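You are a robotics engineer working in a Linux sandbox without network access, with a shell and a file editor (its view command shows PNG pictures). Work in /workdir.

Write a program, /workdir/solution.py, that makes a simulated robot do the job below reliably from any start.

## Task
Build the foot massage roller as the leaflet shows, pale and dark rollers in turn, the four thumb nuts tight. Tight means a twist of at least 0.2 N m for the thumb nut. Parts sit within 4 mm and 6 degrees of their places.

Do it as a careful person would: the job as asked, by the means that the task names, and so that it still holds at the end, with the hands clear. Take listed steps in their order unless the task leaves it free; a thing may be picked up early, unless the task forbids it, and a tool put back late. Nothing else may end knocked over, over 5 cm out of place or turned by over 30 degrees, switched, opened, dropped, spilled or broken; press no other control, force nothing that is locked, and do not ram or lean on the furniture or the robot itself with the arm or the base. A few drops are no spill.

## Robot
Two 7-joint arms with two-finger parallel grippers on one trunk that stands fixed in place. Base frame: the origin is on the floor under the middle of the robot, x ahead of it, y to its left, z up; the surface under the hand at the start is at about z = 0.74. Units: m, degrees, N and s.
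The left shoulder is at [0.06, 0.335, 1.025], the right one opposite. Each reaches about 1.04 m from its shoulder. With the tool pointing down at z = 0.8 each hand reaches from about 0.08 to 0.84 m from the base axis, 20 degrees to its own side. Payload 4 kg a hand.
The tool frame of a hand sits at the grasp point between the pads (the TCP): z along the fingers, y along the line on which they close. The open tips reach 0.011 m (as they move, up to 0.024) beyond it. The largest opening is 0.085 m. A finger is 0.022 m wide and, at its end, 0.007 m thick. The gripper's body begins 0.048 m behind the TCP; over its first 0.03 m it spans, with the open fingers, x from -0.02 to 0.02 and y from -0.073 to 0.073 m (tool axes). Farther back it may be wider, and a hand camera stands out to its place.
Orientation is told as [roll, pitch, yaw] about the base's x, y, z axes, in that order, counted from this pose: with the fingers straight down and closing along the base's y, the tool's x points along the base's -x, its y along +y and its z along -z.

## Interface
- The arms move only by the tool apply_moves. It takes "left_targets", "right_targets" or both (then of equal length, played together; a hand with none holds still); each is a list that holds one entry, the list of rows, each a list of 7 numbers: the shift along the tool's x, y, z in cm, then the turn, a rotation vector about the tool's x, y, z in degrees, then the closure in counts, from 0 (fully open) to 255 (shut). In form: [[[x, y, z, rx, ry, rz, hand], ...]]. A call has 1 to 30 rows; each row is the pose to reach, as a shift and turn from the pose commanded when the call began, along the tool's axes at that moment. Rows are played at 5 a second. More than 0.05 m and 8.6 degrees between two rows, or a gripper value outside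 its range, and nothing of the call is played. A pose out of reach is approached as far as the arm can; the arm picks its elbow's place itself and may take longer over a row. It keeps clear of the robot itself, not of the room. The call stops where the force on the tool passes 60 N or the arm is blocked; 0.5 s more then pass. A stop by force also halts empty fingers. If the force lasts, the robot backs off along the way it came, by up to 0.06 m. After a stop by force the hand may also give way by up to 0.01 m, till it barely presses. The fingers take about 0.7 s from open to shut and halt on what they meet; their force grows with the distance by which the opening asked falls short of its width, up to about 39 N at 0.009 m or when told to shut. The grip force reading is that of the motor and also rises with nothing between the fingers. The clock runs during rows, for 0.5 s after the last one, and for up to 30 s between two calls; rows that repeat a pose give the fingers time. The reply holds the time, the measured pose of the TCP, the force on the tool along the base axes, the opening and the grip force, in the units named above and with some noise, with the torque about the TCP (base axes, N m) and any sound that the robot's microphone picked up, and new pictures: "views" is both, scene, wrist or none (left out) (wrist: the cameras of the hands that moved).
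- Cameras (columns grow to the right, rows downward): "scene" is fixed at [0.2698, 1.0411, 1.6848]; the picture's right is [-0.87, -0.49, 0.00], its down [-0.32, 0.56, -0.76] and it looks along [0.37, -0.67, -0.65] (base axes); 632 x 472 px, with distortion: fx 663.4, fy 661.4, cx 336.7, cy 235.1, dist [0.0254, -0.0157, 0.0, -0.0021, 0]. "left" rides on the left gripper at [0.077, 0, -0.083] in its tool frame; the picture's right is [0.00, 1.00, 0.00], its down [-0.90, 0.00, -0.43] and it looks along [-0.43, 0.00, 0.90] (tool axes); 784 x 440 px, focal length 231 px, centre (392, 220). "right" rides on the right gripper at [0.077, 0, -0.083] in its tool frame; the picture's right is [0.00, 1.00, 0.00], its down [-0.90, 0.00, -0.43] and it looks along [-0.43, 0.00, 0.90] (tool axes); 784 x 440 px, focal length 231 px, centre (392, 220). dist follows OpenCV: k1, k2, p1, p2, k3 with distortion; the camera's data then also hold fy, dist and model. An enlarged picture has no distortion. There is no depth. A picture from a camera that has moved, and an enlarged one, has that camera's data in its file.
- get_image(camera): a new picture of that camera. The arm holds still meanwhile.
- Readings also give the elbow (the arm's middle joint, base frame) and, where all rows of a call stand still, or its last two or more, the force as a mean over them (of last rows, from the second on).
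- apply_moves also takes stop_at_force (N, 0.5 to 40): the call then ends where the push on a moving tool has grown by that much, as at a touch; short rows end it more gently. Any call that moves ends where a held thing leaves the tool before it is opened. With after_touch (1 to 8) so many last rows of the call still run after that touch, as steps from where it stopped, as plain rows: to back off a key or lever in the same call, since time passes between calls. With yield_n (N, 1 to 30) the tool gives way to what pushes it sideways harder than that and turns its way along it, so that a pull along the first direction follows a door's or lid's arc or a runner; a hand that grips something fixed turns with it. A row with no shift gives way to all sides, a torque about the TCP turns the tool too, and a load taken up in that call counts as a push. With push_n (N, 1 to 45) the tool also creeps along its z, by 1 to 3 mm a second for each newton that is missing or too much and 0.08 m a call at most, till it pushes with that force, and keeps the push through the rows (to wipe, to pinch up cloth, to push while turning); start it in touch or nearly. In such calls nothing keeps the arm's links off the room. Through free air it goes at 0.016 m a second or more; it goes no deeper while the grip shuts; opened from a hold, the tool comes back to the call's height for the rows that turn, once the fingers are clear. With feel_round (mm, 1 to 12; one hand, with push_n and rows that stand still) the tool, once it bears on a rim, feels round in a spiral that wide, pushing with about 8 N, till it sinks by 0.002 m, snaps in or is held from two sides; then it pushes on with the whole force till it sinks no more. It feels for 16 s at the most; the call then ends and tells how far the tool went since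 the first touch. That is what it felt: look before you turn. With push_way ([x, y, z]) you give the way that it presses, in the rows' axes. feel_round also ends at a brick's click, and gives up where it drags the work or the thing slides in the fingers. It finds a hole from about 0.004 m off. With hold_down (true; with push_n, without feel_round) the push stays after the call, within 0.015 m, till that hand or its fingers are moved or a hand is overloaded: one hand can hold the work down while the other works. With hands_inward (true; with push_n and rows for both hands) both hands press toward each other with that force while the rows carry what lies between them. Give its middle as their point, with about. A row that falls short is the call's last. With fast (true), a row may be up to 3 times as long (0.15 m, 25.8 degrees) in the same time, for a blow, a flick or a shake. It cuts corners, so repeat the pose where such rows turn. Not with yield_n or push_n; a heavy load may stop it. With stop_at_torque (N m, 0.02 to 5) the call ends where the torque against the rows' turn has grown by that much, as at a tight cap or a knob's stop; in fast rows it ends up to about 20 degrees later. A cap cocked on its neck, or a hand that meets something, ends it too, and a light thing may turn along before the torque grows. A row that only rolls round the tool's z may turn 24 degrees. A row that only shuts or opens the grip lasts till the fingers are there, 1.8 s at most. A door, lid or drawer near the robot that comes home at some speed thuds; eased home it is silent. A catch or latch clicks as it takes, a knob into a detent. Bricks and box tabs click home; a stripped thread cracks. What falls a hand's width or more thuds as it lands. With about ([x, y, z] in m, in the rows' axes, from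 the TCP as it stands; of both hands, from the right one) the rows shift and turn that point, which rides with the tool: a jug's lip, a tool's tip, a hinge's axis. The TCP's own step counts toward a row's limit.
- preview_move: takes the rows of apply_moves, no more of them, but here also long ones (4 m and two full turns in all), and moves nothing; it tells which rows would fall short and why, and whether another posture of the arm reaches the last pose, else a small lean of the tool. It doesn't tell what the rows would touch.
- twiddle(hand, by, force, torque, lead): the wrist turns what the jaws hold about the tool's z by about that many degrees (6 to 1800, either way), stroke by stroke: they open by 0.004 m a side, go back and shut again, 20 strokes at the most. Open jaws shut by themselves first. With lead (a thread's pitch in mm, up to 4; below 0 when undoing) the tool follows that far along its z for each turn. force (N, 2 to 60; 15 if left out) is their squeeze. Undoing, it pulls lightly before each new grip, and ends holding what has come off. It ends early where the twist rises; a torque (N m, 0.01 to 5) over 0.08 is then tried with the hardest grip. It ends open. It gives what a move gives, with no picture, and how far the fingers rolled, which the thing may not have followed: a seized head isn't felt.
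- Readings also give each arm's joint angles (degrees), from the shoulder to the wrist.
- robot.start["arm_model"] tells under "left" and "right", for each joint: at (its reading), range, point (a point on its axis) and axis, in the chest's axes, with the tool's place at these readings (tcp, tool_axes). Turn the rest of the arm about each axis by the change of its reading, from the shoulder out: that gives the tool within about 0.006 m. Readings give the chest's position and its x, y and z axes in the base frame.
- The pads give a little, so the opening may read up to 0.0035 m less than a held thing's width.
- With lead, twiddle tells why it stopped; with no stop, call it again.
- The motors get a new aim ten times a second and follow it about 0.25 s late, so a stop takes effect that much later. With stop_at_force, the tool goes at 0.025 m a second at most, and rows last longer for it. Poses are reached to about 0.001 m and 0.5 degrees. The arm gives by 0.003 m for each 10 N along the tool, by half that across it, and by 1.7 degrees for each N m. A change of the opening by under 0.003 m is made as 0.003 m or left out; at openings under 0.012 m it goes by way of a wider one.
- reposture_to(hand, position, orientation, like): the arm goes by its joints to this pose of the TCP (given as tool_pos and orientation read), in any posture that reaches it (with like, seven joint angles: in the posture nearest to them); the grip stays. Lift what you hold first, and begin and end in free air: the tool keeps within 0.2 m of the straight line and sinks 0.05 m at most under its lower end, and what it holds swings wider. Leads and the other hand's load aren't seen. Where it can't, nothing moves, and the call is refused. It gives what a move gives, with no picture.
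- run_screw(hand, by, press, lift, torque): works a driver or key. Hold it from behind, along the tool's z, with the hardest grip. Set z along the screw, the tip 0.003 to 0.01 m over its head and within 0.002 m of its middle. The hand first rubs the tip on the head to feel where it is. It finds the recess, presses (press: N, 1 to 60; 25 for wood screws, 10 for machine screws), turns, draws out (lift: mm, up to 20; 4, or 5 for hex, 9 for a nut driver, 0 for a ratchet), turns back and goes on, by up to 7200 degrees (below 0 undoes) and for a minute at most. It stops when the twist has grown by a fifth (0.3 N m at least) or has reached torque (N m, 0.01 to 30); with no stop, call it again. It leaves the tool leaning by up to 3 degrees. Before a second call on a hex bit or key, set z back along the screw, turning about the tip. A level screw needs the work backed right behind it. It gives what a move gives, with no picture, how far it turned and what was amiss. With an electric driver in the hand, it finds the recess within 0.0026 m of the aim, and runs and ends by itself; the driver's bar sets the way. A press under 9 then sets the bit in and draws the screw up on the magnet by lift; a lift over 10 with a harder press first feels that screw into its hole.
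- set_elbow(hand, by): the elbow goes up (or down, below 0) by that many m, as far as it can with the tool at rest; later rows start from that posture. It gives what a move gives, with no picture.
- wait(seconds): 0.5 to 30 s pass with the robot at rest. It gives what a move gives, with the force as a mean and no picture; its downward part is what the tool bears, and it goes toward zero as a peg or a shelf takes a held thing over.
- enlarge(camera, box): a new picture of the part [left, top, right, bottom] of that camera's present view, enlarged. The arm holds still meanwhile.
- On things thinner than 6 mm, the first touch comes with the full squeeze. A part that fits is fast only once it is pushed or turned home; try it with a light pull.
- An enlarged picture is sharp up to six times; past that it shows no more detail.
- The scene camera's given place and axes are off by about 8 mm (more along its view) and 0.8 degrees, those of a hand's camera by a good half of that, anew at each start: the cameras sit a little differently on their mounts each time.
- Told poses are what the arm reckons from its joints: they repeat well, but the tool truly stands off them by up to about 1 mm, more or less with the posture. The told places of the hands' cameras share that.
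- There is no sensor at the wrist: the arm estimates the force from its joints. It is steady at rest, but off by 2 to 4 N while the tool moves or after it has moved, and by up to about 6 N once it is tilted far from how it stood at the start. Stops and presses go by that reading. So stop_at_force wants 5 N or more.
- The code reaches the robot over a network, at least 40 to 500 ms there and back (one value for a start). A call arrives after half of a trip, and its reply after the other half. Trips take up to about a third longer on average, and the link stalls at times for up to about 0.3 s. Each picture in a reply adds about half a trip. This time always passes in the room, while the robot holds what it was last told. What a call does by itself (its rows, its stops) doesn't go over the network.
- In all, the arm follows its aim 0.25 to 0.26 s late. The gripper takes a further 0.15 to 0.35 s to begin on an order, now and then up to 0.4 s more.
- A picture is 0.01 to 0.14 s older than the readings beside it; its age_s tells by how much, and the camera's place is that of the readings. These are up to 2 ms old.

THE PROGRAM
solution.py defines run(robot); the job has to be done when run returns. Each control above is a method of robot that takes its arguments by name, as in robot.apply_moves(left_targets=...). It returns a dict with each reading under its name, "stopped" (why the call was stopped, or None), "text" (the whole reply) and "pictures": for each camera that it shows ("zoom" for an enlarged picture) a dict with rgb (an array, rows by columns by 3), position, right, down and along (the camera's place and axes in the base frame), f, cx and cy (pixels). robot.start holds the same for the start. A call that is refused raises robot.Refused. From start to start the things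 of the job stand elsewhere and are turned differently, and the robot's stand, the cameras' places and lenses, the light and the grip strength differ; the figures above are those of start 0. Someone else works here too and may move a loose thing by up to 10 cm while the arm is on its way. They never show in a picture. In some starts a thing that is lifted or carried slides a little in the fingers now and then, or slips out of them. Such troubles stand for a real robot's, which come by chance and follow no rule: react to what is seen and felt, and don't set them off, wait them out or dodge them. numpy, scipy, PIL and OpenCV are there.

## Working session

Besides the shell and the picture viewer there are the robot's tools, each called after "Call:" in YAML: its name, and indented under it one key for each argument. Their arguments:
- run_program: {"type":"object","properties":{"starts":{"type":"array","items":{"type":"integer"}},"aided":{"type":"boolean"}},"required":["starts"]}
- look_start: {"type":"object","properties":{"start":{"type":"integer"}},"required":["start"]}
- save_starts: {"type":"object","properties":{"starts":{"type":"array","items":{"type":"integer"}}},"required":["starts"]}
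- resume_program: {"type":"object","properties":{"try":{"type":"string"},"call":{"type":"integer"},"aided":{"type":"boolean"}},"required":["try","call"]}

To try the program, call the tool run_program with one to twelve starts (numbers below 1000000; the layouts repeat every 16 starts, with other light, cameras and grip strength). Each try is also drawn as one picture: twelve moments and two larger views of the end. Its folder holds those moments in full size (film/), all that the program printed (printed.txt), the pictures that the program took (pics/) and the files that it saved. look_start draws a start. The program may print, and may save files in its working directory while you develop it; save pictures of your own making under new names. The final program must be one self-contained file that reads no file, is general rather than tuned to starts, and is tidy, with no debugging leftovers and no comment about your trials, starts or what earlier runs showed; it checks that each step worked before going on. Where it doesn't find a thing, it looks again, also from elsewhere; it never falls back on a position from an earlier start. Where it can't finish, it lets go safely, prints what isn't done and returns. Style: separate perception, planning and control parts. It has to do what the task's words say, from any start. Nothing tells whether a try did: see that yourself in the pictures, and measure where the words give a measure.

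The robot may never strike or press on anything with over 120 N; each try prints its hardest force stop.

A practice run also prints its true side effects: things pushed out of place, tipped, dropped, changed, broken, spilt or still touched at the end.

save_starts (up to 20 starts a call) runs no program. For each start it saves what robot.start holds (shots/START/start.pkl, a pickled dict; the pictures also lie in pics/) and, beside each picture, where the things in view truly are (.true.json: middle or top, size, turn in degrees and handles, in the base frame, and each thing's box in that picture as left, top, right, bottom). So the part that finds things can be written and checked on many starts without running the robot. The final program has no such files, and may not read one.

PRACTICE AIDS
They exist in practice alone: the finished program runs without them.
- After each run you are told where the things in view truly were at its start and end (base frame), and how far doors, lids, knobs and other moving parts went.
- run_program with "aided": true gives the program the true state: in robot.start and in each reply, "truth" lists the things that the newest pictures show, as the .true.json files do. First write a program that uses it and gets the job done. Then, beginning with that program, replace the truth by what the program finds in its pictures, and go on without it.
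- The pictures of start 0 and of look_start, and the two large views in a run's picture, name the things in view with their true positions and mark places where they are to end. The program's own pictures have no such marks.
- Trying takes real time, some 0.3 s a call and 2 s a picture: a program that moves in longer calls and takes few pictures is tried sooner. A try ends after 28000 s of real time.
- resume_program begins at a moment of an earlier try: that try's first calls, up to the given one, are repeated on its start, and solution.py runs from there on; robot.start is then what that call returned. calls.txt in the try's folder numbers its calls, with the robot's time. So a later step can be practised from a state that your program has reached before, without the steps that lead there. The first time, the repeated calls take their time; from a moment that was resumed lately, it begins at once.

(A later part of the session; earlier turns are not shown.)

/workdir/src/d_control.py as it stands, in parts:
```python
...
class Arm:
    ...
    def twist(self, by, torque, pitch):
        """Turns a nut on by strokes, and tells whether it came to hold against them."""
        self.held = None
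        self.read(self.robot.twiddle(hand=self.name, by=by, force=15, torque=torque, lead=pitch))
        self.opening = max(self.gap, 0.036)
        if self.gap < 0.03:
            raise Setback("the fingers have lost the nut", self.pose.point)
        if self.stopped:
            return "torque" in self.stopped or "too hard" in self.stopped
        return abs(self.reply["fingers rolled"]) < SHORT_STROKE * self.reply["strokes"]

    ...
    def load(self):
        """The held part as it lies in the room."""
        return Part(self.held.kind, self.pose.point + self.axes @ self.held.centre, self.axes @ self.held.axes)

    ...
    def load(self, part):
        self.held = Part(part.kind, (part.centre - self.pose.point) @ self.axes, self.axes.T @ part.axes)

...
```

Call:
run_program:
  starts: [160,161,162,163,164,165,166,167]
  aided: true

```text
start 160: the program ran to its end; ended at 447 s after 228 calls; force stops 0; side effects: none; picture: runs/017_start160/film.png
truly, at the start (base frame, m): roller base middle [0.767, 0.057, 0.775], turned -82.0 degrees; notched bar middle [0.674, 0.272, 0.755], turned -2.0 degrees; top rail middle [0.735, 0.388, 0.746], turned 1.0 degrees; notched bar middle [0.678, 0.334, 0.755], turned -1.0 degrees; top rail middle [0.72, 0.476, 0.746], turned -10.0 degrees; ribbed roller middle [0.714, -0.171, 0.762], turned -68.0 degrees; studded roller middle [0.771, -0.31, 0.762], turned -68.0 degrees; ribbed roller middle [0.733, -0.217, 0.762], turned -68.0 degrees; studded roller middle [0.789, -0.356, 0.762], turned -68.0 degrees; ribbed roller middle [0.752, -0.263, 0.762], turned -68.0 degrees; thumb nut middle [0.594, 0.151, 0.747], turned -168.0 degrees; thumb nut middle [0.632, 0.067, 0.747], turned 177.0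 degrees; thumb nut middle [0.604, 0.01, 0.747], turned -162.0 degrees; thumb nut middle [0.545, 0.076, 0.747], turned -159.0 degrees
truly, at the end (base frame, m): roller base middle [0.65, 0.05, 0.775], turned -90.0 degrees; notched bar middle [0.711, 0.05, 0.773], turned -90.0 degrees; top rail middle [0.735, 0.388, 0.746], turned 1.0 degrees; notched bar middle [0.59, 0.048, 0.773], turned -90.0 degrees; top rail middle [0.72, 0.476, 0.746], turned -10.0 degrees; ribbed roller middle [0.65, 0.15, 0.782], turned -89.0 degrees; studded roller middle [0.771, -0.31, 0.762], turned -68.0 degrees; ribbed roller middle [0.65, 0.05, 0.782], turned -89.0 degrees; studded roller middle [0.789, -0.356, 0.762], turned -68.0 degrees; ribbed roller middle [0.65, -0.051, 0.782], turned -89.0 degrees; thumb nut middle [0.539, 0.151, 0.747], turned -168.0 degrees; thumb nut middle [0.54, -0.039, 0.747], turned 177.0 degrees; thumb nut middle [0.54, 0.011, 0.747], turned -164.0 degrees; thumb nut middle [0.545, 0.076, 0.747], turned -159.0 degrees; roller rest middle [0.752, -0.264, 0.746], turned -68.0 degrees
pale roller in notch 1: the pale part slipped out
dark roller in notch 2: the dark part is not where it was
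dark roller in notch 2: the dark part is not where it was
dark roller in notch 2: the dark part is not where it was
dark roller in notch 2: the dark part is not where it was
Not done: dark roller in notch 2, dark roller in notch 4, far rail, near rail, far left nut, near left nut, far right nut, near right nut.
clock 447 calls 228 cpu 39

start 161: the program ran to its end; ended at 1886 s after 402 calls; force stops 0; side effects: none; picture: runs/017_start161/film.png
truly, at the start (base frame, m): roller base middle [0.77, 0.065, 0.775], turned -101.0 degrees; notched bar middle [0.73, 0.262, 0.755], turned 1.0 degrees; top rail middle [0.767, 0.387, 0.746], turned 0.0 degrees; notched bar middle [0.773, 0.32, 0.755], turned 3.0 degrees; top rail middle [0.694, 0.47, 0.746], turned 2.0 degrees; ribbed roller middle [0.633, -0.151, 0.762], turned -65.0 degrees; studded roller middle [0.695, -0.287, 0.762], turned -65.0 degrees; ribbed roller middle [0.653, -0.196, 0.762], turned -65.0 degrees; studded roller middle [0.716, -0.333, 0.762], turned -65.0 degrees; ribbed roller middle [0.674, -0.242, 0.762], turned -65.0 degrees; thumb nut middle [0.605, 0.198, 0.747], turned 163.0 degrees; thumb nut middle [0.611, 0.126, 0.747], turned -179.0 degrees; thumb nut middle [0.591, 0.064, 0.747], turned 148.0 degrees; thumb nut middle [0.586, -0.04, 0.747], turned 176.0 degrees; roller rest middle [0.674, -0.242, 0.746], turned -65.0 degrees
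truly, at the end (base frame, m): roller base middle [0.641, 0.07, 0.775], turned -91.0 degrees; notched bar middle [0.701, 0.069, 0.773], turned -91.0 degrees; top rail middle [0.701, 0.069, 0.794], turned -91.0 degrees; notched bar middle [0.581, 0.07, 0.773], turned -91.0 degrees; top rail middle [0.581, 0.07, 0.794], turned -91.0 degrees; ribbed roller middle [0.642, 0.169, 0.782], turned -91.0 degrees; studded roller middle [0.642, 0.119, 0.782], turned -91.0 degrees; ribbed roller middle [0.641, 0.07, 0.782], turned -91.0 degrees; studded roller middle [0.64, 0.019, 0.782], turned -91.0 degrees; ribbed roller middle [0.639, -0.031, 0.782], turned -90.0 degrees; thumb nut middle [0.702, 0.197, 0.807], turned 133.0 degrees; thumb nut middle [0.582, 0.198, 0.807], turned 120.0 degrees; thumb nut middle [0.699, -0.059, 0.807], turned 118.0 degrees; thumb nut middle [0.579, -0.058, 0.807], turned 172.0 degrees; roller rest middle [0.674, -0.242, 0.746], turned -65.0 degrees
near rail: the rail part is not where it was
far right nut: the far right nut does not come tight
The foot massage roller is built.
clock 1886 calls 402 cpu 43

start 162: the program ran to its end; ended at 762 s after 357 calls; force stops 0; side effects: none; picture: runs/017_start162/film.png
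truly, at the start (base frame, m): roller base middle [0.801, 0.067, 0.775], turned -93.0 degrees; notched bar middle [0.715, 0.252, 0.755], turned 3.0 degrees; top rail middle [0.783, 0.382, 0.746], turned -1.0 degrees; notched bar middle [0.709, 0.316, 0.755], turned -7.0 degrees; top rail middle [0.745, 0.483, 0.746], turned -1.0 degrees; ribbed roller middle [0.752, -0.159, 0.762], turned -89.0 degrees; studded roller middle [0.755, -0.309, 0.762], turned -89.0 degrees; ribbed roller middle [0.753, -0.209, 0.762], turned -89.0 degrees; studded roller middle [0.756, -0.359, 0.762], turned -89.0 degrees; ribbed roller middle [0.754, -0.259, 0.762], turned -89.0 degrees; thumb nut middle [0.668, 0.07, 0.747], turned -172.0 degrees; thumb nut middle [0.676, -0.025, 0.747], turned 175.0 degrees; thumb nut middle [0.616, 0.018, 0.747], turned 154.0 degrees; thumb nut middle [0.612, -0.054, 0.747], turned -148.0 degrees
truly, at the end (base frame, m): roller base middle [0.65, 0.049, 0.775], turned -90.0 degrees; notched bar middle [0.711, 0.05, 0.773], turned -90.0 degrees; top rail middle [0.711, 0.049, 0.794], turned -90.0 degrees; notched bar middle [0.59, 0.049, 0.773], turned -90.0 degrees; top rail middle [0.59, 0.049, 0.794], turned -90.0 degrees; ribbed roller middle [0.649, 0.149, 0.782], turned -89.0 degrees; studded roller middle [0.65, 0.1, 0.782], turned -90.0 degrees; ribbed roller middle [0.65, 0.049, 0.782], turned -89.0 degrees; studded roller middle [0.651, 0.0, 0.782], turned -90.0 degrees; ribbed roller middle [0.65, -0.051, 0.782], turned -89.0 degrees; thumb nut middle [0.532, 0.087, 0.753], turned -154.0 degrees; thumb nut middle [0.541, 0.019, 0.747], turned 154.0 degrees; thumb nut middle [0.54, -0.05, 0.747], turned -147.0 degrees; roller rest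 middle [0.754, -0.259, 0.746], turned -89.0 degrees
far rail: the rail part slipped out
far rail: the rail part slipped out
far left nut: the nut part slipped out
far left nut: the nut part is not where it was
far left nut: the nut part is not where it was
far left nut: the nut part is not where it was
Not done: far left nut, near left nut, far right nut, near right nut.
clock 762 calls 357 cpu 44

start 163: the program ran to its end; ended at 1644 s after 384 calls; force stops 0; side effects: none; picture: runs/017_start163/film.png
truly, at the start (base frame, m): roller base middle [0.759, 0.071, 0.775], turned -97.0 degrees; notched bar middle [0.704, 0.268, 0.755], turned 4.0 degrees; top rail middle [0.738, 0.372, 0.746], turned 2.0 degrees; notched bar middle [0.73, 0.315, 0.755], turned 0.0 degrees; top rail middle [0.678, 0.437, 0.746], turned 8.0 degrees; ribbed roller middle [0.694, -0.156, 0.762], turned -88.0 degrees; studded roller middle [0.699, -0.305, 0.762], turned -88.0 degrees; ribbed roller middle [0.696, -0.205, 0.762], turned -88.0 degrees; studded roller middle [0.7, -0.355, 0.762], turned -88.0 degrees; ribbed roller middle [0.697, -0.255, 0.762], turned -88.0 degrees; thumb nut middle [0.565, 0.129, 0.747], turned 149.0 degrees; thumb nut middle [0.617, 0.139, 0.747], turned -159.0 degrees; thumb nut middle [0.604, 0.03, 0.747], turned 157.0 degrees; thumb nut middle [0.61, -0.029, 0.747], turned -168.0 degrees; roller rest middle [0.697, -0.255, 0.746], turned -88.0 degrees
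truly, at the end (base frame, m): roller base middle [0.648, 0.049, 0.775], turned -90.0 degrees; notched bar middle [0.708, 0.05, 0.773], turned -90.0 degrees; top rail middle [0.708, 0.049, 0.794], turned -90.0 degrees; notched bar middle [0.589, 0.049, 0.773], turned -90.0 degrees; top rail middle [0.588, 0.049, 0.794], turned -90.0 degrees; ribbed roller middle [0.649, 0.15, 0.782], turned -89.0 degrees; studded roller middle [0.649, 0.1, 0.782], turned -90.0 degrees; ribbed roller middle [0.649, 0.049, 0.782], turned -90.0 degrees; studded roller middle [0.649, 0.0, 0.782], turned -90.0 degrees; ribbed roller middle [0.649, -0.05, 0.782], turned -89.0 degrees; thumb nut middle [0.588, 0.177, 0.807], turned 31.0 degrees; thumb nut middle [0.708, 0.177, 0.807], turned 82.0 degrees; thumb nut middle [0.588, -0.079, 0.807], turned -145.0 degrees; thumb nut middle [0.708, -0.079, 0.807], turned -108.0 degrees; roller rest middle [0.697, -0.256, 0.746], turned -88.0 degrees
The foot massage roller is built.
clock 1644 calls 384 cpu 40

start 164: the program ran to its end; ended at 1510 s after 386 calls; force stops 0; side effects: none; picture: runs/017_start164/film.png
truly, at the start (base frame, m): roller base middle [0.761, 0.057, 0.775], turned -95.0 degrees; notched bar middle [0.68, 0.267, 0.755], turned 3.0 degrees; top rail middle [0.756, 0.387, 0.746], turned 1.0 degrees; notched bar middle [0.72, 0.318, 0.755], turned 2.0 degrees; top rail middle [0.75, 0.447, 0.746], turned 2.0 degrees; ribbed roller middle [0.665, -0.183, 0.762], turned -83.0 degrees; studded roller middle [0.684, -0.331, 0.762], turned -83.0 degrees; ribbed roller middle [0.671, -0.232, 0.762], turned -83.0 degrees; studded roller middle [0.69, -0.381, 0.762], turned -83.0 degrees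; ribbed roller middle [0.677, -0.282, 0.762], turned -83.0 degrees; thumb nut middle [0.569, 0.061, 0.747], turned 171.0 degrees; thumb nut middle [0.631, 0.131, 0.747], turned -171.0 degrees; thumb nut middle [0.624, 0.017, 0.747], turned -176.0 degrees; thumb nut middle [0.628, -0.091, 0.747], turned 162.0 degrees; roller rest middle [0.677, -0.282, 0.746], turned -83.0 degrees
truly, at the end (base frame, m): roller base middle [0.657, 0.031, 0.775], turned -90.0 degrees; notched bar middle [0.718, 0.031, 0.773], turned -90.0 degrees; top rail middle [0.718, 0.03, 0.794], turned -90.0 degrees; notched bar middle [0.598, 0.031, 0.773], turned -90.0 degrees; top rail middle [0.598, 0.031, 0.794], turned -90.0 degrees; ribbed roller middle [0.658, 0.131, 0.782], turned -90.0 degrees; studded roller middle [0.658, 0.081, 0.782], turned -90.0 degrees; ribbed roller middle [0.658, 0.031, 0.782], turned -90.0 degrees; studded roller middle [0.657, -0.019, 0.782], turned -89.0 degrees; ribbed roller middle [0.658, -0.069, 0.782], turned -90.0 degrees; thumb nut middle [0.598, 0.159, 0.807], turned 43.0 degrees; thumb nut middle [0.718, 0.158, 0.807], turned 68.0 degrees; thumb nut middle [0.597, -0.097, 0.807], turned -110.0 degrees; thumb nut middle [0.717, -0.098, 0.807], turned 160.0 degrees; roller rest middle [0.677, -0.282, 0.746], turned -83.0 degrees
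far bar: the nut part slipped out
The foot massage roller is built.
clock 1510 calls 386 cpu 41

start 165: the program ran to its end; ended at 2346 s after 409 calls; force stops 0; side effects: none; picture: runs/017_start165/film.png
truly, at the start (base frame, m): roller base middle [0.795, 0.071, 0.775], turned -102.0 degrees; notched bar middle [0.75, 0.263, 0.755], turned 1.0 degrees; top rail middle [0.77, 0.366, 0.746], turned 2.0 degrees; notched bar middle [0.703, 0.305, 0.755], turned 0.0 degrees; top rail middle [0.736, 0.453, 0.746], turned 11.0 degrees; ribbed roller middle [0.708, -0.159, 0.762], turned -75.0 degrees; studded roller middle [0.746, -0.304, 0.762], turned -75.0 degrees; ribbed roller middle [0.721, -0.208, 0.762], turned -75.0 degrees; studded roller middle [0.759, -0.353, 0.762], turned -75.0 degrees; ribbed roller middle [0.733, -0.256, 0.762], turned -75.0 degrees; thumb nut middle [0.626, 0.203, 0.747], turned 156.0 degrees; thumb nut middle [0.643, 0.134, 0.747], turned -163.0 degrees; thumb nut middle [0.608, 0.019, 0.747], turned -163.0 degrees; thumb nut middle [0.563, 0.077, 0.747], turned 164.0 degrees
truly, at the end (base frame, m): roller base middle [0.648, 0.049, 0.775], turned -90.0 degrees; notched bar middle [0.709, 0.05, 0.773], turned -90.0 degrees; top rail middle [0.709, 0.049, 0.794], turned -90.0 degrees; notched bar middle [0.588, 0.049, 0.773], turned -90.0 degrees; top rail middle [0.588, 0.049, 0.794], turned -90.0 degrees; ribbed roller middle [0.649, 0.15, 0.782], turned -90.0 degrees; studded roller middle [0.649, 0.1, 0.782], turned -90.0 degrees; ribbed roller middle [0.648, 0.05, 0.782], turned -89.0 degrees; studded roller middle [0.649, 0.0, 0.782], turned -90.0 degrees; ribbed roller middle [0.647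, -0.05, 0.782], turned -89.0 degrees; thumb nut middle [0.709, 0.177, 0.807], turned 101.0 degrees; thumb nut middle [0.589, 0.178, 0.807], turned 81.0 degrees; thumb nut middle [0.707, -0.079, 0.807], turned -115.0 degrees; thumb nut middle [0.587, -0.078, 0.807], turned -149.0 degrees; roller rest middle [0.733, -0.256, 0.746], turned -75.0 degrees
far right nut: the nut part is not where it was
near right nut: the near right nut does not come tight
The foot massage roller is built.
clock 2346 calls 409 cpu 42

start 166: the program ran to its end; ended at 2136 s after 436 calls; force stops 0; side effects: none; picture: runs/017_start166/film.png
truly, at the start (base frame, m): roller base middle [0.795, 0.033, 0.775], turned -97.0 degrees; notched bar middle [0.67, 0.23, 0.755], turned 3.0 degrees; top rail middle [0.734, 0.345, 0.746], turned -5.0 degrees; notched bar middle [0.776, 0.282, 0.755], turned -1.0 degrees; top rail middle [0.814, 0.413, 0.746], turned -2.0 degrees; ribbed roller middle [0.64, -0.202, 0.762], turned -68.0 degrees; studded roller middle [0.695, -0.341, 0.762], turned -68.0 degrees; ribbed roller middle [0.658, -0.248, 0.762], turned -68.0 degrees; studded roller middle [0.714, -0.388, 0.762], turned -68.0 degrees; ribbed roller middle [0.677, -0.295, 0.762], turned -68.0 degrees; thumb nut middle [0.646, 0.141, 0.747], turned 177.0 degrees; thumb nut middle [0.586, 0.125, 0.747], turned -168.0 degrees; thumb nut middle [0.665, 0.013, 0.747], turned -169.0 degrees; thumb nut middle [0.591, -0.002, 0.747], turned 143.0 degrees; roller rest middle [0.677, -0.295, 0.746], turned -68.0 degrees
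truly, at the end (base frame, m): roller base middle [0.658, 0.029, 0.775], turned -90.0 degrees; notched bar middle [0.718, 0.029, 0.773], turned -90.0 degrees; top rail middle [0.718, 0.028, 0.794], turned -90.0 degrees; top rail middle [0.598, 0.029, 0.794], turned -90.0 degrees; ribbed roller middle [0.659, 0.129, 0.782], turned -90.0 degrees; studded roller middle [0.659, 0.079, 0.782], turned -91.0 degrees; ribbed roller middle [0.658, 0.029, 0.782], turned -90.0 degrees; thumb nut middle [0.599, 0.157, 0.807], turned 67.0 degrees; thumb nut middle [0.718, 0.156, 0.807], turned 85.0 degrees; roller rest middle [0.677, -0.295, 0.746], turned -68.0 degrees
far right nut: the far right nut does not come tight
near right nut: the nut part slipped out
near right nut: the nut part slipped out
The foot massage roller is built.
clock 2136 calls 436 cpu 42

start 167: the program ran to its end; ended at 1976 s after 419 calls; force stops 0; side effects: none; picture: runs/017_start167/film.png
truly, at the start (base frame, m): roller base middle [0.797, 0.047, 0.775], turned -110.0 degrees; notched bar middle [0.756, 0.253, 0.755], turned -5.0 degrees; top rail middle [0.741, 0.394, 0.746], turned 1.0 degrees; notched bar middle [0.715, 0.317, 0.755], turned 0.0 degrees; top rail middle [0.81, 0.465, 0.746], turned -3.0 degrees; ribbed roller middle [0.737, -0.185, 0.762], turned -98.0 degrees; studded roller middle [0.715, -0.333, 0.762], turned -98.0 degrees; ribbed roller middle [0.73, -0.234, 0.762], turned -98.0 degrees; studded roller middle [0.708, -0.383, 0.762], turned -98.0 degrees; ribbed roller middle [0.722, -0.284, 0.762], turned -98.0 degrees; thumb nut middle [0.606, 0.134, 0.747], turned -168.0 degrees; thumb nut middle [0.566, 0.057, 0.747], turned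 -175.0 degrees; thumb nut middle [0.62, 0.084, 0.747], turned -157.0 degrees; thumb nut middle [0.63, -0.066, 0.747], turned 179.0 degrees
truly, at the end (base frame, m): roller base middle [0.661, 0.03, 0.775], turned -90.0 degrees; notched bar middle [0.721, 0.03, 0.773], turned -90.0 degrees; top rail middle [0.722, 0.029, 0.794], turned -90.0 degrees; notched bar middle [0.601, 0.03, 0.773], turned -90.0 degrees; top rail middle [0.6, 0.03, 0.794], turned -90.0 degrees; ribbed roller middle [0.66, 0.13, 0.782], turned -90.0 degrees; studded roller middle [0.66, 0.08, 0.782], turned -90.0 degrees; ribbed roller middle [0.66, 0.03, 0.782], turned -90.0 degrees; studded roller middle [0.66, -0.02, 0.782], turned -90.0 degrees; ribbed roller middle [0.659, -0.07, 0.782], turned -90.0 degrees; thumb nut middle [0.721, 0.158, 0.807], turned 72.0 degrees; thumb nut middle [0.601, 0.159, 0.807], turned 127.0 degrees; thumb nut middle [0.551, 0.01, 0.747], turned -157.0 degrees; roller rest middle [0.722, -0.284, 0.746], turned -98.0 degrees
far bar: the nut part is not where it was
near bar: the bar part slipped out
far left nut: the far left nut does not come tight
near left nut: the nut part slipped out
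near left nut: the fingers have lost the nut
near left nut: the near left nut does not come tight
near left nut: the fingers have lost the nut
Not done: near left nut, far right nut, near right nut.
clock 1975 calls 419 cpu 44
```

```bash
cd /workdir; for s in 161 165 166 167; do echo == $s; grep -E "twiddle|recover|set_nut|fill .*nut" runs/017_start$s/log.txt | sed "s/{'hand': //; s/'force': 15, 'torque': 0.45, 'lead': 1.0}//; s/fingers rolled/r/; s/the twist at the wrist rose to the torque asked for/TORQUE/" | cut -c1-150; done
```

```text
== 161
#249 t517 recover the rail part is not where it was
#275 t566 fill far left nut
#288 t586    set_nut held [ 0.1 -0.1 20.5] foot 0.8056
#289 t650     twiddle 'left', 'by': 1080,  z 0.8317 F [-0.2, 2.8, 4.3] gap 0.0384  r: 820.0 strokes: 6
#291 t711     twiddle 'left', 'by': 1080,  z 0.8265 F [-0.8, 2.0, 3.0] gap 0.0384  r: 720.0 strokes: 5
#293 t778     twiddle 'left', 'by': 1080,  z 0.8287 F [-0.2, 2.6, 3.2] gap 0.0384 TORQUE r: 630.0 strokes: 6
#295 t810     twiddle 'left', 'by': 180,  z 0.8289 F [2.2, 1.5, 3.3] gap 0.0384  r: 180.0 strokes: 4
#298 t815 fill near left nut
#316 t841    set_nut held [ 0.2  0.2 19.4] foot 0.8059
#317 t903     twiddle 'left', 'by': 1080,  z 0.8312 F [-0.9, 1.5, 2.8] gap 0.0388  r: 840.0 strokes: 6
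#319 t963     twiddle 'left', 'by': 1080,  z 0.8278 F [-0.2, 2.8, 3.4] gap 0.0388  r: 720.0 strokes: 5
#321 t1032     twiddle 'left', 'by': 1080,  z 0.828 F [-0.7, 2.1, 1.6] gap 0.0393 TORQUE r: 607.0 strokes: 6
#323 t1071     twiddle 'left', 'by': 180,  z 0.8286 F [-1.4, 2.6, 3.5] gap 0.0384  r: 180.0 strokes: 5
#326 t1076 fill far right nut
#344 t1104    set_nut held [-0.4 -0.3 19.2] foot 0.8060
#345 t1169     twiddle 'right', 'by': 1080,  z 0.8292 F [1.4, 1.0, 1.1] gap 0.0384  r: 950.0 strokes: 6
#347 t1229     twiddle 'right', 'by': 1080,  z 0.8266 F [0.2, -0.9, 0.9] gap 0.0381  r: 720.0 strokes: 5
#349 t1304     twiddle 'right', 'by': 1080,  z 0.8292 F [1.1, 0.8, 0.6] gap 0.0384  r: 557.0 strokes: 7
#351 t1338     twiddle 'right', 'by': 1080,  z 0.829 F [-0.3, 0.5, -0.2] gap 0.0384 TORQUE r: 57.0 strokes: 4
#353 t1349     twiddle 'right', 'by': 180,  z 0.8287 F [2.1, -1.1, 1.9] gap 0.0384  r: 180.0 strokes: 2
#355 t1394     twiddle 'right', 'by': 1080,  z 0.8284 F [0.8, 0.3, -0.4] gap 0.0384 TORQUE r: 297.0 strokes: 4
#357 t1415     twiddle 'right', 'by': 180,  z 0.829 F [0.1, -1.0, 0.5] gap 0.0384  r: 180.0 strokes: 2
#359 t1476     twiddle 'right', 'by': 1080,  z 0.829 F [-0.4, 0.3, -0.1] gap 0.0384 TORQUE r: 454.0 strokes: 5
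#360 t1477 recover the far right nut does not come tight
#365 t1487 fill far right nut
#370 t1558     twiddle 'right', 'by': 1080,  z 0.8308 F [2.4, 1.9, -0.2] gap 0.0393  r: 299.0 strokes: 7
#372 t1599     twiddle 'right', 'by': 180,  z 0.8285 F [1.9, 1.8, 0.7] gap 0.0381  r: 180.0 strokes: 6
#372 t1599 fill near right nut
#386 t1624    set_nut held [-1.1 -0.2 20.2] foot 0.8057
#387 t1689     twiddle 'right', 'by': 1080,  z 0.8301 F [0.5, 1.1, 0.4] gap 0.0388  r: 970.0 strokes: 6
#389 t1750     twiddle 'right', 'by': 1080,  z 0.827 F [-0.3, 0.7, 1.5] gap 0.0388  r: 720.0 strokes: 5
#391 t1804     twiddle 'right', 'by': 1080,  z 0.8291 F [0.4, -0.1, 0.6] gap 0.0384 TORQUE r: 501.0 strokes: 5
#393 t1826     twiddle 'right', 'by': 180,  z 0.8292 F [0.7, 2.3, 0.0] gap 0.0384  r: 180.0 strokes: 2
#395 t1853     twiddle 'right', 'by': 1080,  z 0.8289 F [0.3, 0.2, -0.1] gap 0.0384 TORQUE r: 59.0 strokes: 2
#397 t1871     twiddle 'right', 'by': 180,  z 0.8281 F [2.2, 0.6, 0.3] gap 0.0384  r: 180.0 strokes: 3
== 165
#269 t614 fill far left nut
#283 t641    set_nut held [-0.  -0.1 20.3] foot 0.8051
#284 t703     twiddle 'left', 'by': 1080,  z 0.8304 F [-1.7, -0.2, 0.6] gap 0.0384  r: 820.0 strokes: 6
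#286 t777     twiddle 'left', 'by': 1080,  z 0.8264 F [-1.1, -0.9, 0.8] gap 0.0381  r: 900.0 strokes: 6
#288 t860     twiddle 'left', 'by': 1080,  z 0.8272 F [0.1, 0.4, -0.8] gap 0.0381 TORQUE r: 679.0 strokes: 7
#290 t888     twiddle 'left', 'by': 180,  z 0.8282 F [-0.2, 0.3, -0.1] gap 0.0388  r: 180.0 strokes: 3
#293 t896 fill near left nut
#310 t928    set_nut held [-0.7 -0.3 19.8] foot 0.8056
#311 t990     twiddle 'left', 'by': 1080,  z 0.8292 F [-1.8, 0.3, 0.2] gap 0.0381  r: 840.0 strokes: 6
#313 t1064     twiddle 'left', 'by': 1080,  z 0.8273 F [-1.4, 0.7, 0.9] gap 0.0384  r: 900.0 strokes: 6
#315 t1146     twiddle 'left', 'by': 1080,  z 0.8283 F [0.4, 0.7, 1.0] gap 0.0376 TORQUE r: 615.0 strokes: 7
#317 t1168     twiddle 'left', 'by': 180,  z 0.8294 F [-1.2, -0.4, 1.1] gap 0.0388  r: 180.0 strokes: 3
#320 t1174 fill far right nut
#324 t1187 recover the nut part is not where it was
#329 t1200 fill far right nut
#346 t1236    set_nut held [-0.3  0.2 20.2] foot 0.8059
#347 t1301     twiddle 'right', 'by': 1080,  z 0.8311 F [0.7, 0.7, -0.2] gap 0.0388  r: 950.0 strokes: 6
#349 t1362     twiddle 'right', 'by': 1080,  z 0.8276 F [0.6, -0.3, -1.0] gap 0.0388  r: 720.0 strokes: 5
#351 t1441     twiddle 'right', 'by': 1080,  z 0.8285 F [1.6, 0.6, -0.1] gap 0.0384 TORQUE r: 556.0 strokes: 7
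#353 t1464     twiddle 'right', 'by': 180,  z 0.829 F [1.8, -0.6, -1.8] gap 0.0384  r: 180.0 strokes: 3
#356 t1472 fill near right nut
#373 t1505    set_nut held [-0.   0.4 19.7] foot 0.8058
#374 t1571     twiddle 'right', 'by': 1080,  z 0.8297 F [0.9, -0.2, -1.7] gap 0.0384  r: 970.0 strokes: 6
#376 t1632     twiddle 'right', 'by': 1080,  z 0.827 F [0.8, -0.4, 0.1] gap 0.0381  r: 720.0 strokes: 5
#378 t1696     twiddle 'right', 'by': 1080,  z 0.8271 F [0.6, -0.6, -0.7] gap 0.0381  r: 720.0 strokes: 5
#380 t1768     twiddle 'right', 'by': 1080,  z 0.8285 F [0.2, 0.3, -0.4] gap 0.0388  r: 541.0 strokes: 7
#382 t1849     twiddle 'right', 'by': 1080,  z 0.828 F [-0.2, 0.6, -0.6] gap 0.0393  r: 706.0 strokes: 7
#384 t1917     twiddle 'right', 'by': 1080,  z 0.8286 F [1.3, 1.5, -1.2] gap 0.0384  r: 730.0 strokes: 5
#386 t1984     twiddle 'right', 'by': 1080,  z 0.8291 F [1.7, 1.3, 0.0] gap 0.0388  r: 730.0 strokes: 6
#388 t2040     twiddle 'right', 'by': 1080,  z 0.8277 F [0.1, 0.6, -0.5] gap 0.0384 TORQUE r: 326.0 strokes: 6
#389 t2042 recover the near right nut does not come tight
#394 t2054 fill near right nut
#399 t2144     twiddle 'right', 'by': 1080,  z 0.8306 F [0.8, 0.2, 0.6] gap 0.0388  r: 689.0 strokes: 7
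#401 t2213     twiddle 'right', 'by': 1080,  z 0.8287 F [1.7, 0.7, -0.1] gap 0.0393  r: 460.0 strokes: 8
#403 t2236     twiddle 'right', 'by': 180,  z 0.8284 F [2.1, 0.5, 0.7] gap 0.0384  r: 180.0 strokes: 2
#405 t2320     twiddle 'right', 'by': 1080,  z 0.8285 F [0.8, -0.5, -0.6] gap 0.0381 TORQUE r: 373.0 strokes: 9
#407 t2342     twiddle 'right', 'by': 180,  z 0.8294 F [1.1, 0.4, -1.2] gap 0.0388  r: 180.0 strokes: 3
== 166
#283 t546 fill far left nut
#297 t570    set_nut held [ 0.2  0.1 22.9] foot 0.8058
#298 t631     twiddle 'left', 'by': 1080,  z 0.8338 F [1.4, -0.3, -1.8] gap 0.0384  r: 810.0 strokes: 6
#300 t704     twiddle 'left', 'by': 1080,  z 0.826 F [1.5, -2.8, -1.0] gap 0.0381  r: 900.0 strokes: 6
#302 t766     twiddle 'left', 'by': 1080,  z 0.828 F [0.9, 0.5, -0.2] gap 0.0381  r: 720.0 strokes: 5
#304 t835     twiddle 'left', 'by': 1080,  z 0.8283 F [0.0, -1.4, -0.8] gap 0.0394  r: 405.0 strokes: 6
#306 t857     twiddle 'left', 'by': 180,  z 0.8293 F [-0.1, -2.6, -1.6] gap 0.0388  r: 180.0 strokes: 3
#309 t862 fill near left nut
#326 t887    set_nut held [-0.1 -0.4 19.3] foot 0.8059
#327 t950     twiddle 'left', 'by': 1080,  z 0.831 F [-0.6, -1.3, -1.5] gap 0.0388  r: 840.0 strokes: 6
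#329 t1022     twiddle 'left', 'by': 1080,  z 0.8273 F [-0.3, -1.8, -0.1] gap 0.0388  r: 900.0 strokes: 6
#331 t1085     twiddle 'left', 'by': 1080,  z 0.8284 F [0.4, -0.7, -0.1] gap 0.0388  r: 720.0 strokes: 5
#333 t1142     twiddle 'left', 'by': 1080,  z 0.8294 F [0.5, -2.3, -0.9] gap 0.0388 it turns too hard, or the strokes slip, at about 0.35 N m r: 265.0
#335 t1162     twiddle 'left', 'by': 180,  z 0.8295 F [0.0, -0.3, -0.4] gap 0.0388  r: 180.0 strokes: 2
#337 t1233     twiddle 'left', 'by': 1080,  z 0.829 F [-0.9, -1.0, 0.1] gap 0.0391  r: 460.0 strokes: 7
#339 t1265     twiddle 'left', 'by': 180,  z 0.8296 F [-0.6, -1.8, -0.1] gap 0.0391  r: 180.0 strokes: 5
#342 t1270 fill far right nut
#357 t1296    set_nut held [ 0.4  0.2 23.3] foot 0.8056
#358 t1361     twiddle 'right', 'by': 1080,  z 0.8342 F [0.7, 2.0, -0.6] gap 0.0384  r: 950.0 strokes: 6
#360 t1421     twiddle 'right', 'by': 1080,  z 0.8258 F [1.5, 3.3, 1.5] gap 0.0381  r: 720.0 strokes: 5
#362 t1484     twiddle 'right', 'by': 1080,  z 0.8281 F [0.7, 1.4, 1.8] gap 0.0384  r: 720.0 strokes: 5
#364 t1529     twiddle 'right', 'by': 1080,  z 0.8285 F [-1.1, 3.7, -1.6] gap 0.0381 it turns too hard, or the strokes slip, at about 0.32 N m r: 245.
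#366 t1549     twiddle 'right', 'by': 180,  z 0.829 F [-0.8, 1.3, -0.1] gap 0.0391  r: 180.0 strokes: 2
#368 t1613     twiddle 'right', 'by': 1080,  z 0.8277 F [1.6, 1.3, 0.4] gap 0.0394  r: 740.0 strokes: 5
#370 t1684     twiddle 'right', 'by': 1080,  z 0.8281 F [2.8, 2.0, -1.1] gap 0.0384  r: 720.0 strokes: 5
#372 t1752     twiddle 'right', 'by': 1080,  z 0.8287 F [0.1, 2.1, -0.3] gap 0.0388  r: 720.0 strokes: 5
#373 t1752 recover the far right nut does not come tight
#378 t1764 fill far right nut
#383 t1807     twiddle 'right', 'by': 1080,  z 0.8311 F [0.2, 2.9, -0.6] gap 0.0391 it turns too hard, or the strokes slip, at about 0.36 N m r: 298.0
#385 t1839     twiddle 'right', 'by': 180,  z 0.8285 F [2.2, 2.5, 0.1] gap 0.0391  r: 180.0 strokes: 5
#385 t1839 fill near right nut
#396 t1860 recover the nut part slipped out
#402 t1867 fill near right nut
#410 t1884 recover the nut part slipped out
#415 t1892 fill near right nut
#425 t1913    set_nut held [-0.   0.1 20.1] foot 0.8055
#426 t1978     twiddle 'right', 'by': 1080,  z 0.8292 F [2.3, 2.4, -0.7] gap 0.0384  r: 980.0 strokes: 6
#428 t2051     twiddle 'right', 'by': 1080,  z 0.8277 F [1.6, 0.9, 0.9] gap 0.0384  r: 890.0 strokes: 6
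#430 t2105     twiddle 'right', 'by': 1080,  z 0.828 F [1.6, 2.1, -0.1] gap 0.0381 it turns too hard, or the strokes slip, at about 0.39 N m r: 367.0 
#432 t2126     twiddle 'right', 'by': 180,  z 0.829 F [0.7, 2.1, -0.4] gap 0.0391  r: 180.0 strokes: 3
== 167
#62 t164 recover the nut part is not where it was
#126 t320 recover the bar part slipped out
#305 t703 fill far left nut
#321 t732    set_nut held [ 1.1  0.3 22.1] foot 0.8055
#322 t793     twiddle 'left', 'by': 1080,  z 0.832 F [0.7, -0.6, -0.2] gap 0.0384  r: 810.0 strokes: 6
#324 t867     twiddle 'left', 'by': 1080,  z 0.8277 F [0.4, -1.2, -0.4] gap 0.0384  r: 900.0 strokes: 6
#326 t922     twiddle 'left', 'by': 1080,  z 0.8286 F [0.8, -0.1, -0.4] gap 0.0388 it turns too hard, or the strokes slip, at about 0.42 N m r: 469.0 
#328 t944     twiddle 'left', 'by': 180,  z 0.8288 F [0.6, -1.1, 0.2] gap 0.0388  r: 180.0 strokes: 2
#330 t992     twiddle 'left', 'by': 1080,  z 0.8286 F [0.3, 0.2, -0.9] gap 0.0388 it turns too hard, or the strokes slip, at about 0.39 N m r: 330.0 s
#332 t1014     twiddle 'left', 'by': 180,  z 0.8291 F [0.1, -1.2, -0.2] gap 0.0388  r: 180.0 strokes: 2
#334 t1085     twiddle 'left', 'by': 1080,  z 0.828 F [0.8, -0.4, -0.2] gap 0.0396  r: 770.0 strokes: 5
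#336 t1157     twiddle 'left', 'by': 1080,  z 0.8285 F [0.2, -1.0, -0.7] gap 0.0384  r: 720.0 strokes: 5
#337 t1158 recover the far left nut does not come tight
#343 t1172 fill far left nut
#348 t1212     twiddle 'left', 'by': 1080,  z 0.8311 F [1.2, -0.3, -0.2] gap 0.0388 TORQUE r: 114.0 strokes: 4
#350 t1245     twiddle 'left', 'by': 180,  z 0.8285 F [0.9, -0.1, 0.4] gap 0.0388  r: 180.0 strokes: 4
#350 t1245 fill near left nut
#361 t1266 recover the nut part slipped out
#367 t1277 fill near left nut
#380 t1304    set_nut held [-1.1  0.5 23.1] foot 0.8040
#381 t1326     twiddle 'left', 'by': 1080,  z 0.8346 F [0.1, 0.5, -0.8] gap 0.0164 the grip shut on nothing r: 120.0 strokes: 2
#381 t1326 recover the fingers have lost the nut
#386 t1335 fill near left nut
#391 t1405     twiddle 'left', 'by': 1080,  z 0.8338 F [1.6, -0.4, 0.7] gap 0.0396  r: 660.0 strokes: 5
#393 t1466     twiddle 'left', 'by': 1080,  z 0.8284 F [0.7, -0.3, -0.7] gap 0.0388  r: 720.0 strokes: 5
#395 t1527     twiddle 'left', 'by': 1080,  z 0.8293 F [1.2, -0.7, 0.0] gap 0.0388  r: 720.0 strokes: 5
#397 t1588     twiddle 'left', 'by': 1080,  z 0.8297 F [1.5, -0.9, 0.0] gap 0.0388  r: 720.0 strokes: 5
#399 t1662     twiddle 'left', 'by': 1080,  z 0.8295 F [1.2, 0.4, -1.3] gap 0.0388  r: 900.0 strokes: 6
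#401 t1736     twiddle 'left', 'by': 1080,  z 0.8296 F [0.5, -0.3, -0.7] gap 0.0384  r: 900.0 strokes: 6
#403 t1810     twiddle 'left', 'by': 1080,  z 0.8291 F [0.9, 0.2, -0.6] gap 0.0384  r: 900.0 strokes: 6
#405 t1883     twiddle 'left', 'by': 1080,  z 0.8295 F [-0.7, 0.8, 0.2] gap 0.0384  r: 900.0 strokes: 6
#406 t1885 recover the near left nut does not come tight
#412 t1899 fill near left nut
#417 t1971     twiddle 'left', 'by': 1080,  z 0.8347 F [0.5, 1.2, 0.3] gap 0.0164 the grip shut on nothing r: 660.0 strokes: 5
```

```bash
cd /workdir && awk '/^#350 .*fill/,0' runs/017_start167/log.txt | grep -v "twiddle" | cut -c1-190; python3 - <<'EOF'
import pickle,glob
for f in sorted(glob.glob('/workdir/runs/017_*/rec.pkl')):
    R=pickle.load(open(f,'rb')); g=[max(r[2]['left_gripper_force'],r[2]['right_gripper_force']) for r in R if not isinstance(r[2],str)]
    print(f[-16:],sorted(g)[-20], [ (r[1]['hand'][0],r[2][r[1]['hand']+'_orientation'][2],r[2][r[1]['hand']+'_torque'][2]) for r in R if r[0]=='twiddle'][:5])
EOF
```

```text
#350 t1245 fill near left nut
#353 t1251   inspect base ok [660.6  30.  750. ] tilt 0.0 sup 0.98 moved [-0.4  0.   0. ] px 5.2 err[-0.4  0.   0. ] dyaw 0.1 truetilt 0
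#353 t1251 pick nut[550.  60. 747.] 0 Grasp(side=1, yaw=np.float64(180.0), pitch=0.0, shift=0.0, spare=0.014)
#354 t1255   pick nut ok [551.5  59.  747. ] tilt 0.0 sup 1.00 moved [ 1.5 -1.   0. ] px 2.1 err[0.5 0.  0. ] dyaw 0.0 truetilt 0
#355 t1257   pick nut ok [551.2  58.8 747. ] tilt 0.0 sup 1.00 moved [-0.4 -0.2  0. ] px 0.7 err[ 0.2 -0.2  0. ] dyaw 0.0 truetilt 0
#356 t1259     apply_m {'stop_at_force': 12} z 0.767 F [1.5, -0.9, 1.7] gap 0.04 
#359 t1262    settle [-0.6 -0.2  0.3] 0.10
#360 t1264   pick nut ok [550.9  58.1 747. ] tilt 0.0 sup 0.87 moved [-0.2 -0.7 -0. ] px 1.6 err[-0.1 -0.9 -0. ] dyaw 0.0 truetilt 0
#361 t1266     apply_m {} z 0.8573 F [0.1, -0.7, -1.5] gap 0.0 stopped in row 5 (left hand): the held thing left the tool; 
#361 t1266 recover the nut part slipped out
#367 t1277   find_base base ok [659.9  29.1 750. ] tilt 0.0 sup 1.00 moved [ 0.9 -0.7  0. ] px 1.1 err[-1.1 -0.9  0. ] dyaw 0.0 truetilt 0
#367 t1277   review nut ok [550.5  10.  747. ] tilt 0.0 sup 0.97 moved [ 0.4  0.4 -0. ] px 0.5 err[-0.5 -0.  -0. ] dyaw 0.0 truetilt 0
#367 t1277   review nut ok [549.7 -40.6 747. ] tilt 0.0 sup 0.97 moved [-0.3 -0.6 -0. ] px 0.6 err[-0.3  0.4 -0. ] dyaw 0.0 truetilt 0
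#367 t1277   discover nut ok [532.8  98.9 740.8] tilt 0.2 sup 0.95 moved [-1.   0.8 -6.2] px 0.5 err[-0.2 -1.1 -6.2] dyaw 0.0 truetilt 180
#367 t1277 fill near left nut
#369 t1283   inspect base ok [660.3  29.9 750. ] tilt 0.0 sup 1.00 moved [-0.7  0.4  0. ] px 9.0 err[-0.7 -0.1  0. ] dyaw 0.0 truetilt 0
#369 t1283 pick nut[532.8  98.9 740.8] 0 Grasp(side=1, yaw=np.float64(150.0), pitch=0.0, shift=0.0, spare=0.014)
#370 t1286   pick nut ok [532.2  99.7 740.8] tilt 0.2 sup 0.73 moved [-0.6  0.8  0. ] px 1.1 err[-0.8 -0.3 -6.2] dyaw 0.0 truetilt 180
#371 t1288   pick nut ok [531.  100.  740.8] tilt 0.2 sup 0.65 moved [-1.2  0.3  0. ] px 1.9 err[-2.   0.  -6.2] dyaw 0.0 truetilt 180
#372 t1290     apply_m {'stop_at_force': 12} z 0.7625 F [1.3, -0.3, 3.9] gap 0.0396 
#372 t1290   pick nut ok [531.1 100.3 740.8] tilt 0.2 sup 0.62 moved [0.  0.3 0. ] px 0.7 err[-1.9  0.3 -6.2] dyaw 0.0 truetilt 180
#375 t1294    settle [ 0.1 -0.2  1.6] 0.20
#376 t1296   pick nut ok [530.9 100.  740.8] tilt 0.0 sup 0.51 moved [ 0.1 -0.4  0. ] px 0.8 err[-2.1  1.  -6.2] dyaw 0.0 truetilt 180
#378 t1301   check_load nut ok [600.7 158.1 840.8] tilt 1.3 sup 0.54 moved [-0.1 -0.1 -1.1] px 0.3 err[-0.3  3.1 -7.2] dyaw 0.0 truetilt 180
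#379 t1302    settle [-0.1  0.  -0.4] 0.06
#380 t1304     apply_m {'stop_at_force': 6} z 0.8342 F [1.2, -0.5, 0.6] gap 0.026 
#380 t1304   check_load nut ok [600.5 157.5 810.1] tilt 1.4 sup 0.53 moved [-0.1 -0.  -1. ] px 0.2 err[-0.5  2.5 -6.9] dyaw 0.0 truetilt 180
#380 t1304    set_nut held [-1.1  0.5 23.1] foot 0.8040
#381 t1326 recover the fingers have lost the nut
#386 t1335   find_base base ok [660.4  29.2 750. ] tilt 0.0 sup 1.00 moved [0.6 0.1 0. ] px 0.7 err[-0.6 -0.8  0. ] dyaw 0.2 truetilt 0
#386 t1335   review nut ok [599.6 157.3 801.9] tilt 0.6 sup 0.76 moved [ 0.5 -0.6 -5.1] px 0.2 err[-0.4 -0.7 -5.1] dyaw 0.0 truetilt 180
#386 t1335 fill near left nut
#388 t1341   inspect base ok [660.8  29.7 750. ] tilt 0.0 sup 1.00 moved [-0.5  0.4 -0. ] px 6.3 err[-0.2 -0.3  0. ] dyaw 0.2 truetilt 0
#390 t1345     apply_m {'stop_at_force': 12} z 0.8307 F [1.1, -0.7, 0.4] gap 0.04 
#406 t1885 recover the near left nut does not come tight
#412 t1899   find_base base ok [660.4  29.6 750. ] tilt 0.0 sup 1.00 moved [ 0.1 -0.3  0. ] px 0.9 err[-0.6 -0.4  0. ] dyaw -0.1 truetilt 0
#412 t1899   review nut ok [601.4 158.2 801.8] tilt 3.8 sup 0.78 moved [-0.9  1.8 -0. ] px 2.3 err[ 0.4 -0.8 -5.2] dyaw 0.0 truetilt 180
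#412 t1899 fill near left nut
#414 t1905   inspect base ok [661.1  30.4 750. ] tilt 0.0 sup 1.00 moved [-0.8  0.7 -0. ] px 10.8 err[0.1 0.4 0. ] dyaw -0.1 truetilt 0
#416 t1909     apply_m {'stop_at_force': 12} z 0.831 F [0.5, 2.2, 1.6] gap 0.04 
start160/rec.pkl 23.0 []
start161/rec.pkl 37.1 [('l', -9.8, 0.0), ('l', -9.7, -0.12), ('l', 116.4, -0.14), ('l', 90.9, -0.07), ('l', -29.5, 0.0)]
start162/rec.pkl 38.0 []
start163/rec.pkl 43.1 [('l', -9.9, 0.06), ('l', -10.0, 0.21), ('l', 123.8, 0.2), ('l', 124.2, 0.05), ('l', -30.3, 0.09)]
start164/rec.pkl 43.2 [('l', -0.7, -0.01), ('l', -0.8, 0.19), ('l', 110.9, -0.03), ('l', 170.0, 0.17), ('l', -30.0, 0.11)]
start165/rec.pkl 36.1 [('l', -9.3, 0.06), ('l', -9.3, 0.12), ('l', 12.7, 0.13), ('l', 13.1, 0.12), ('l', -29.5, 0.24)]
start166/rec.pkl 24.1 [('l', -0.3, -0.01), ('l', -0.1, -0.07), ('l', 0.3, -0.02), ('l', 135.8, -0.06), ('l', 135.7, -0.05)]
start167/rec.pkl 28.1 [('l', -0.3, 0.2), ('l', -0.4, 0.13), ('l', 58.4, 0.11), ('l', 59.0, 0.1), ('l', 49.2, 0.1)]
```

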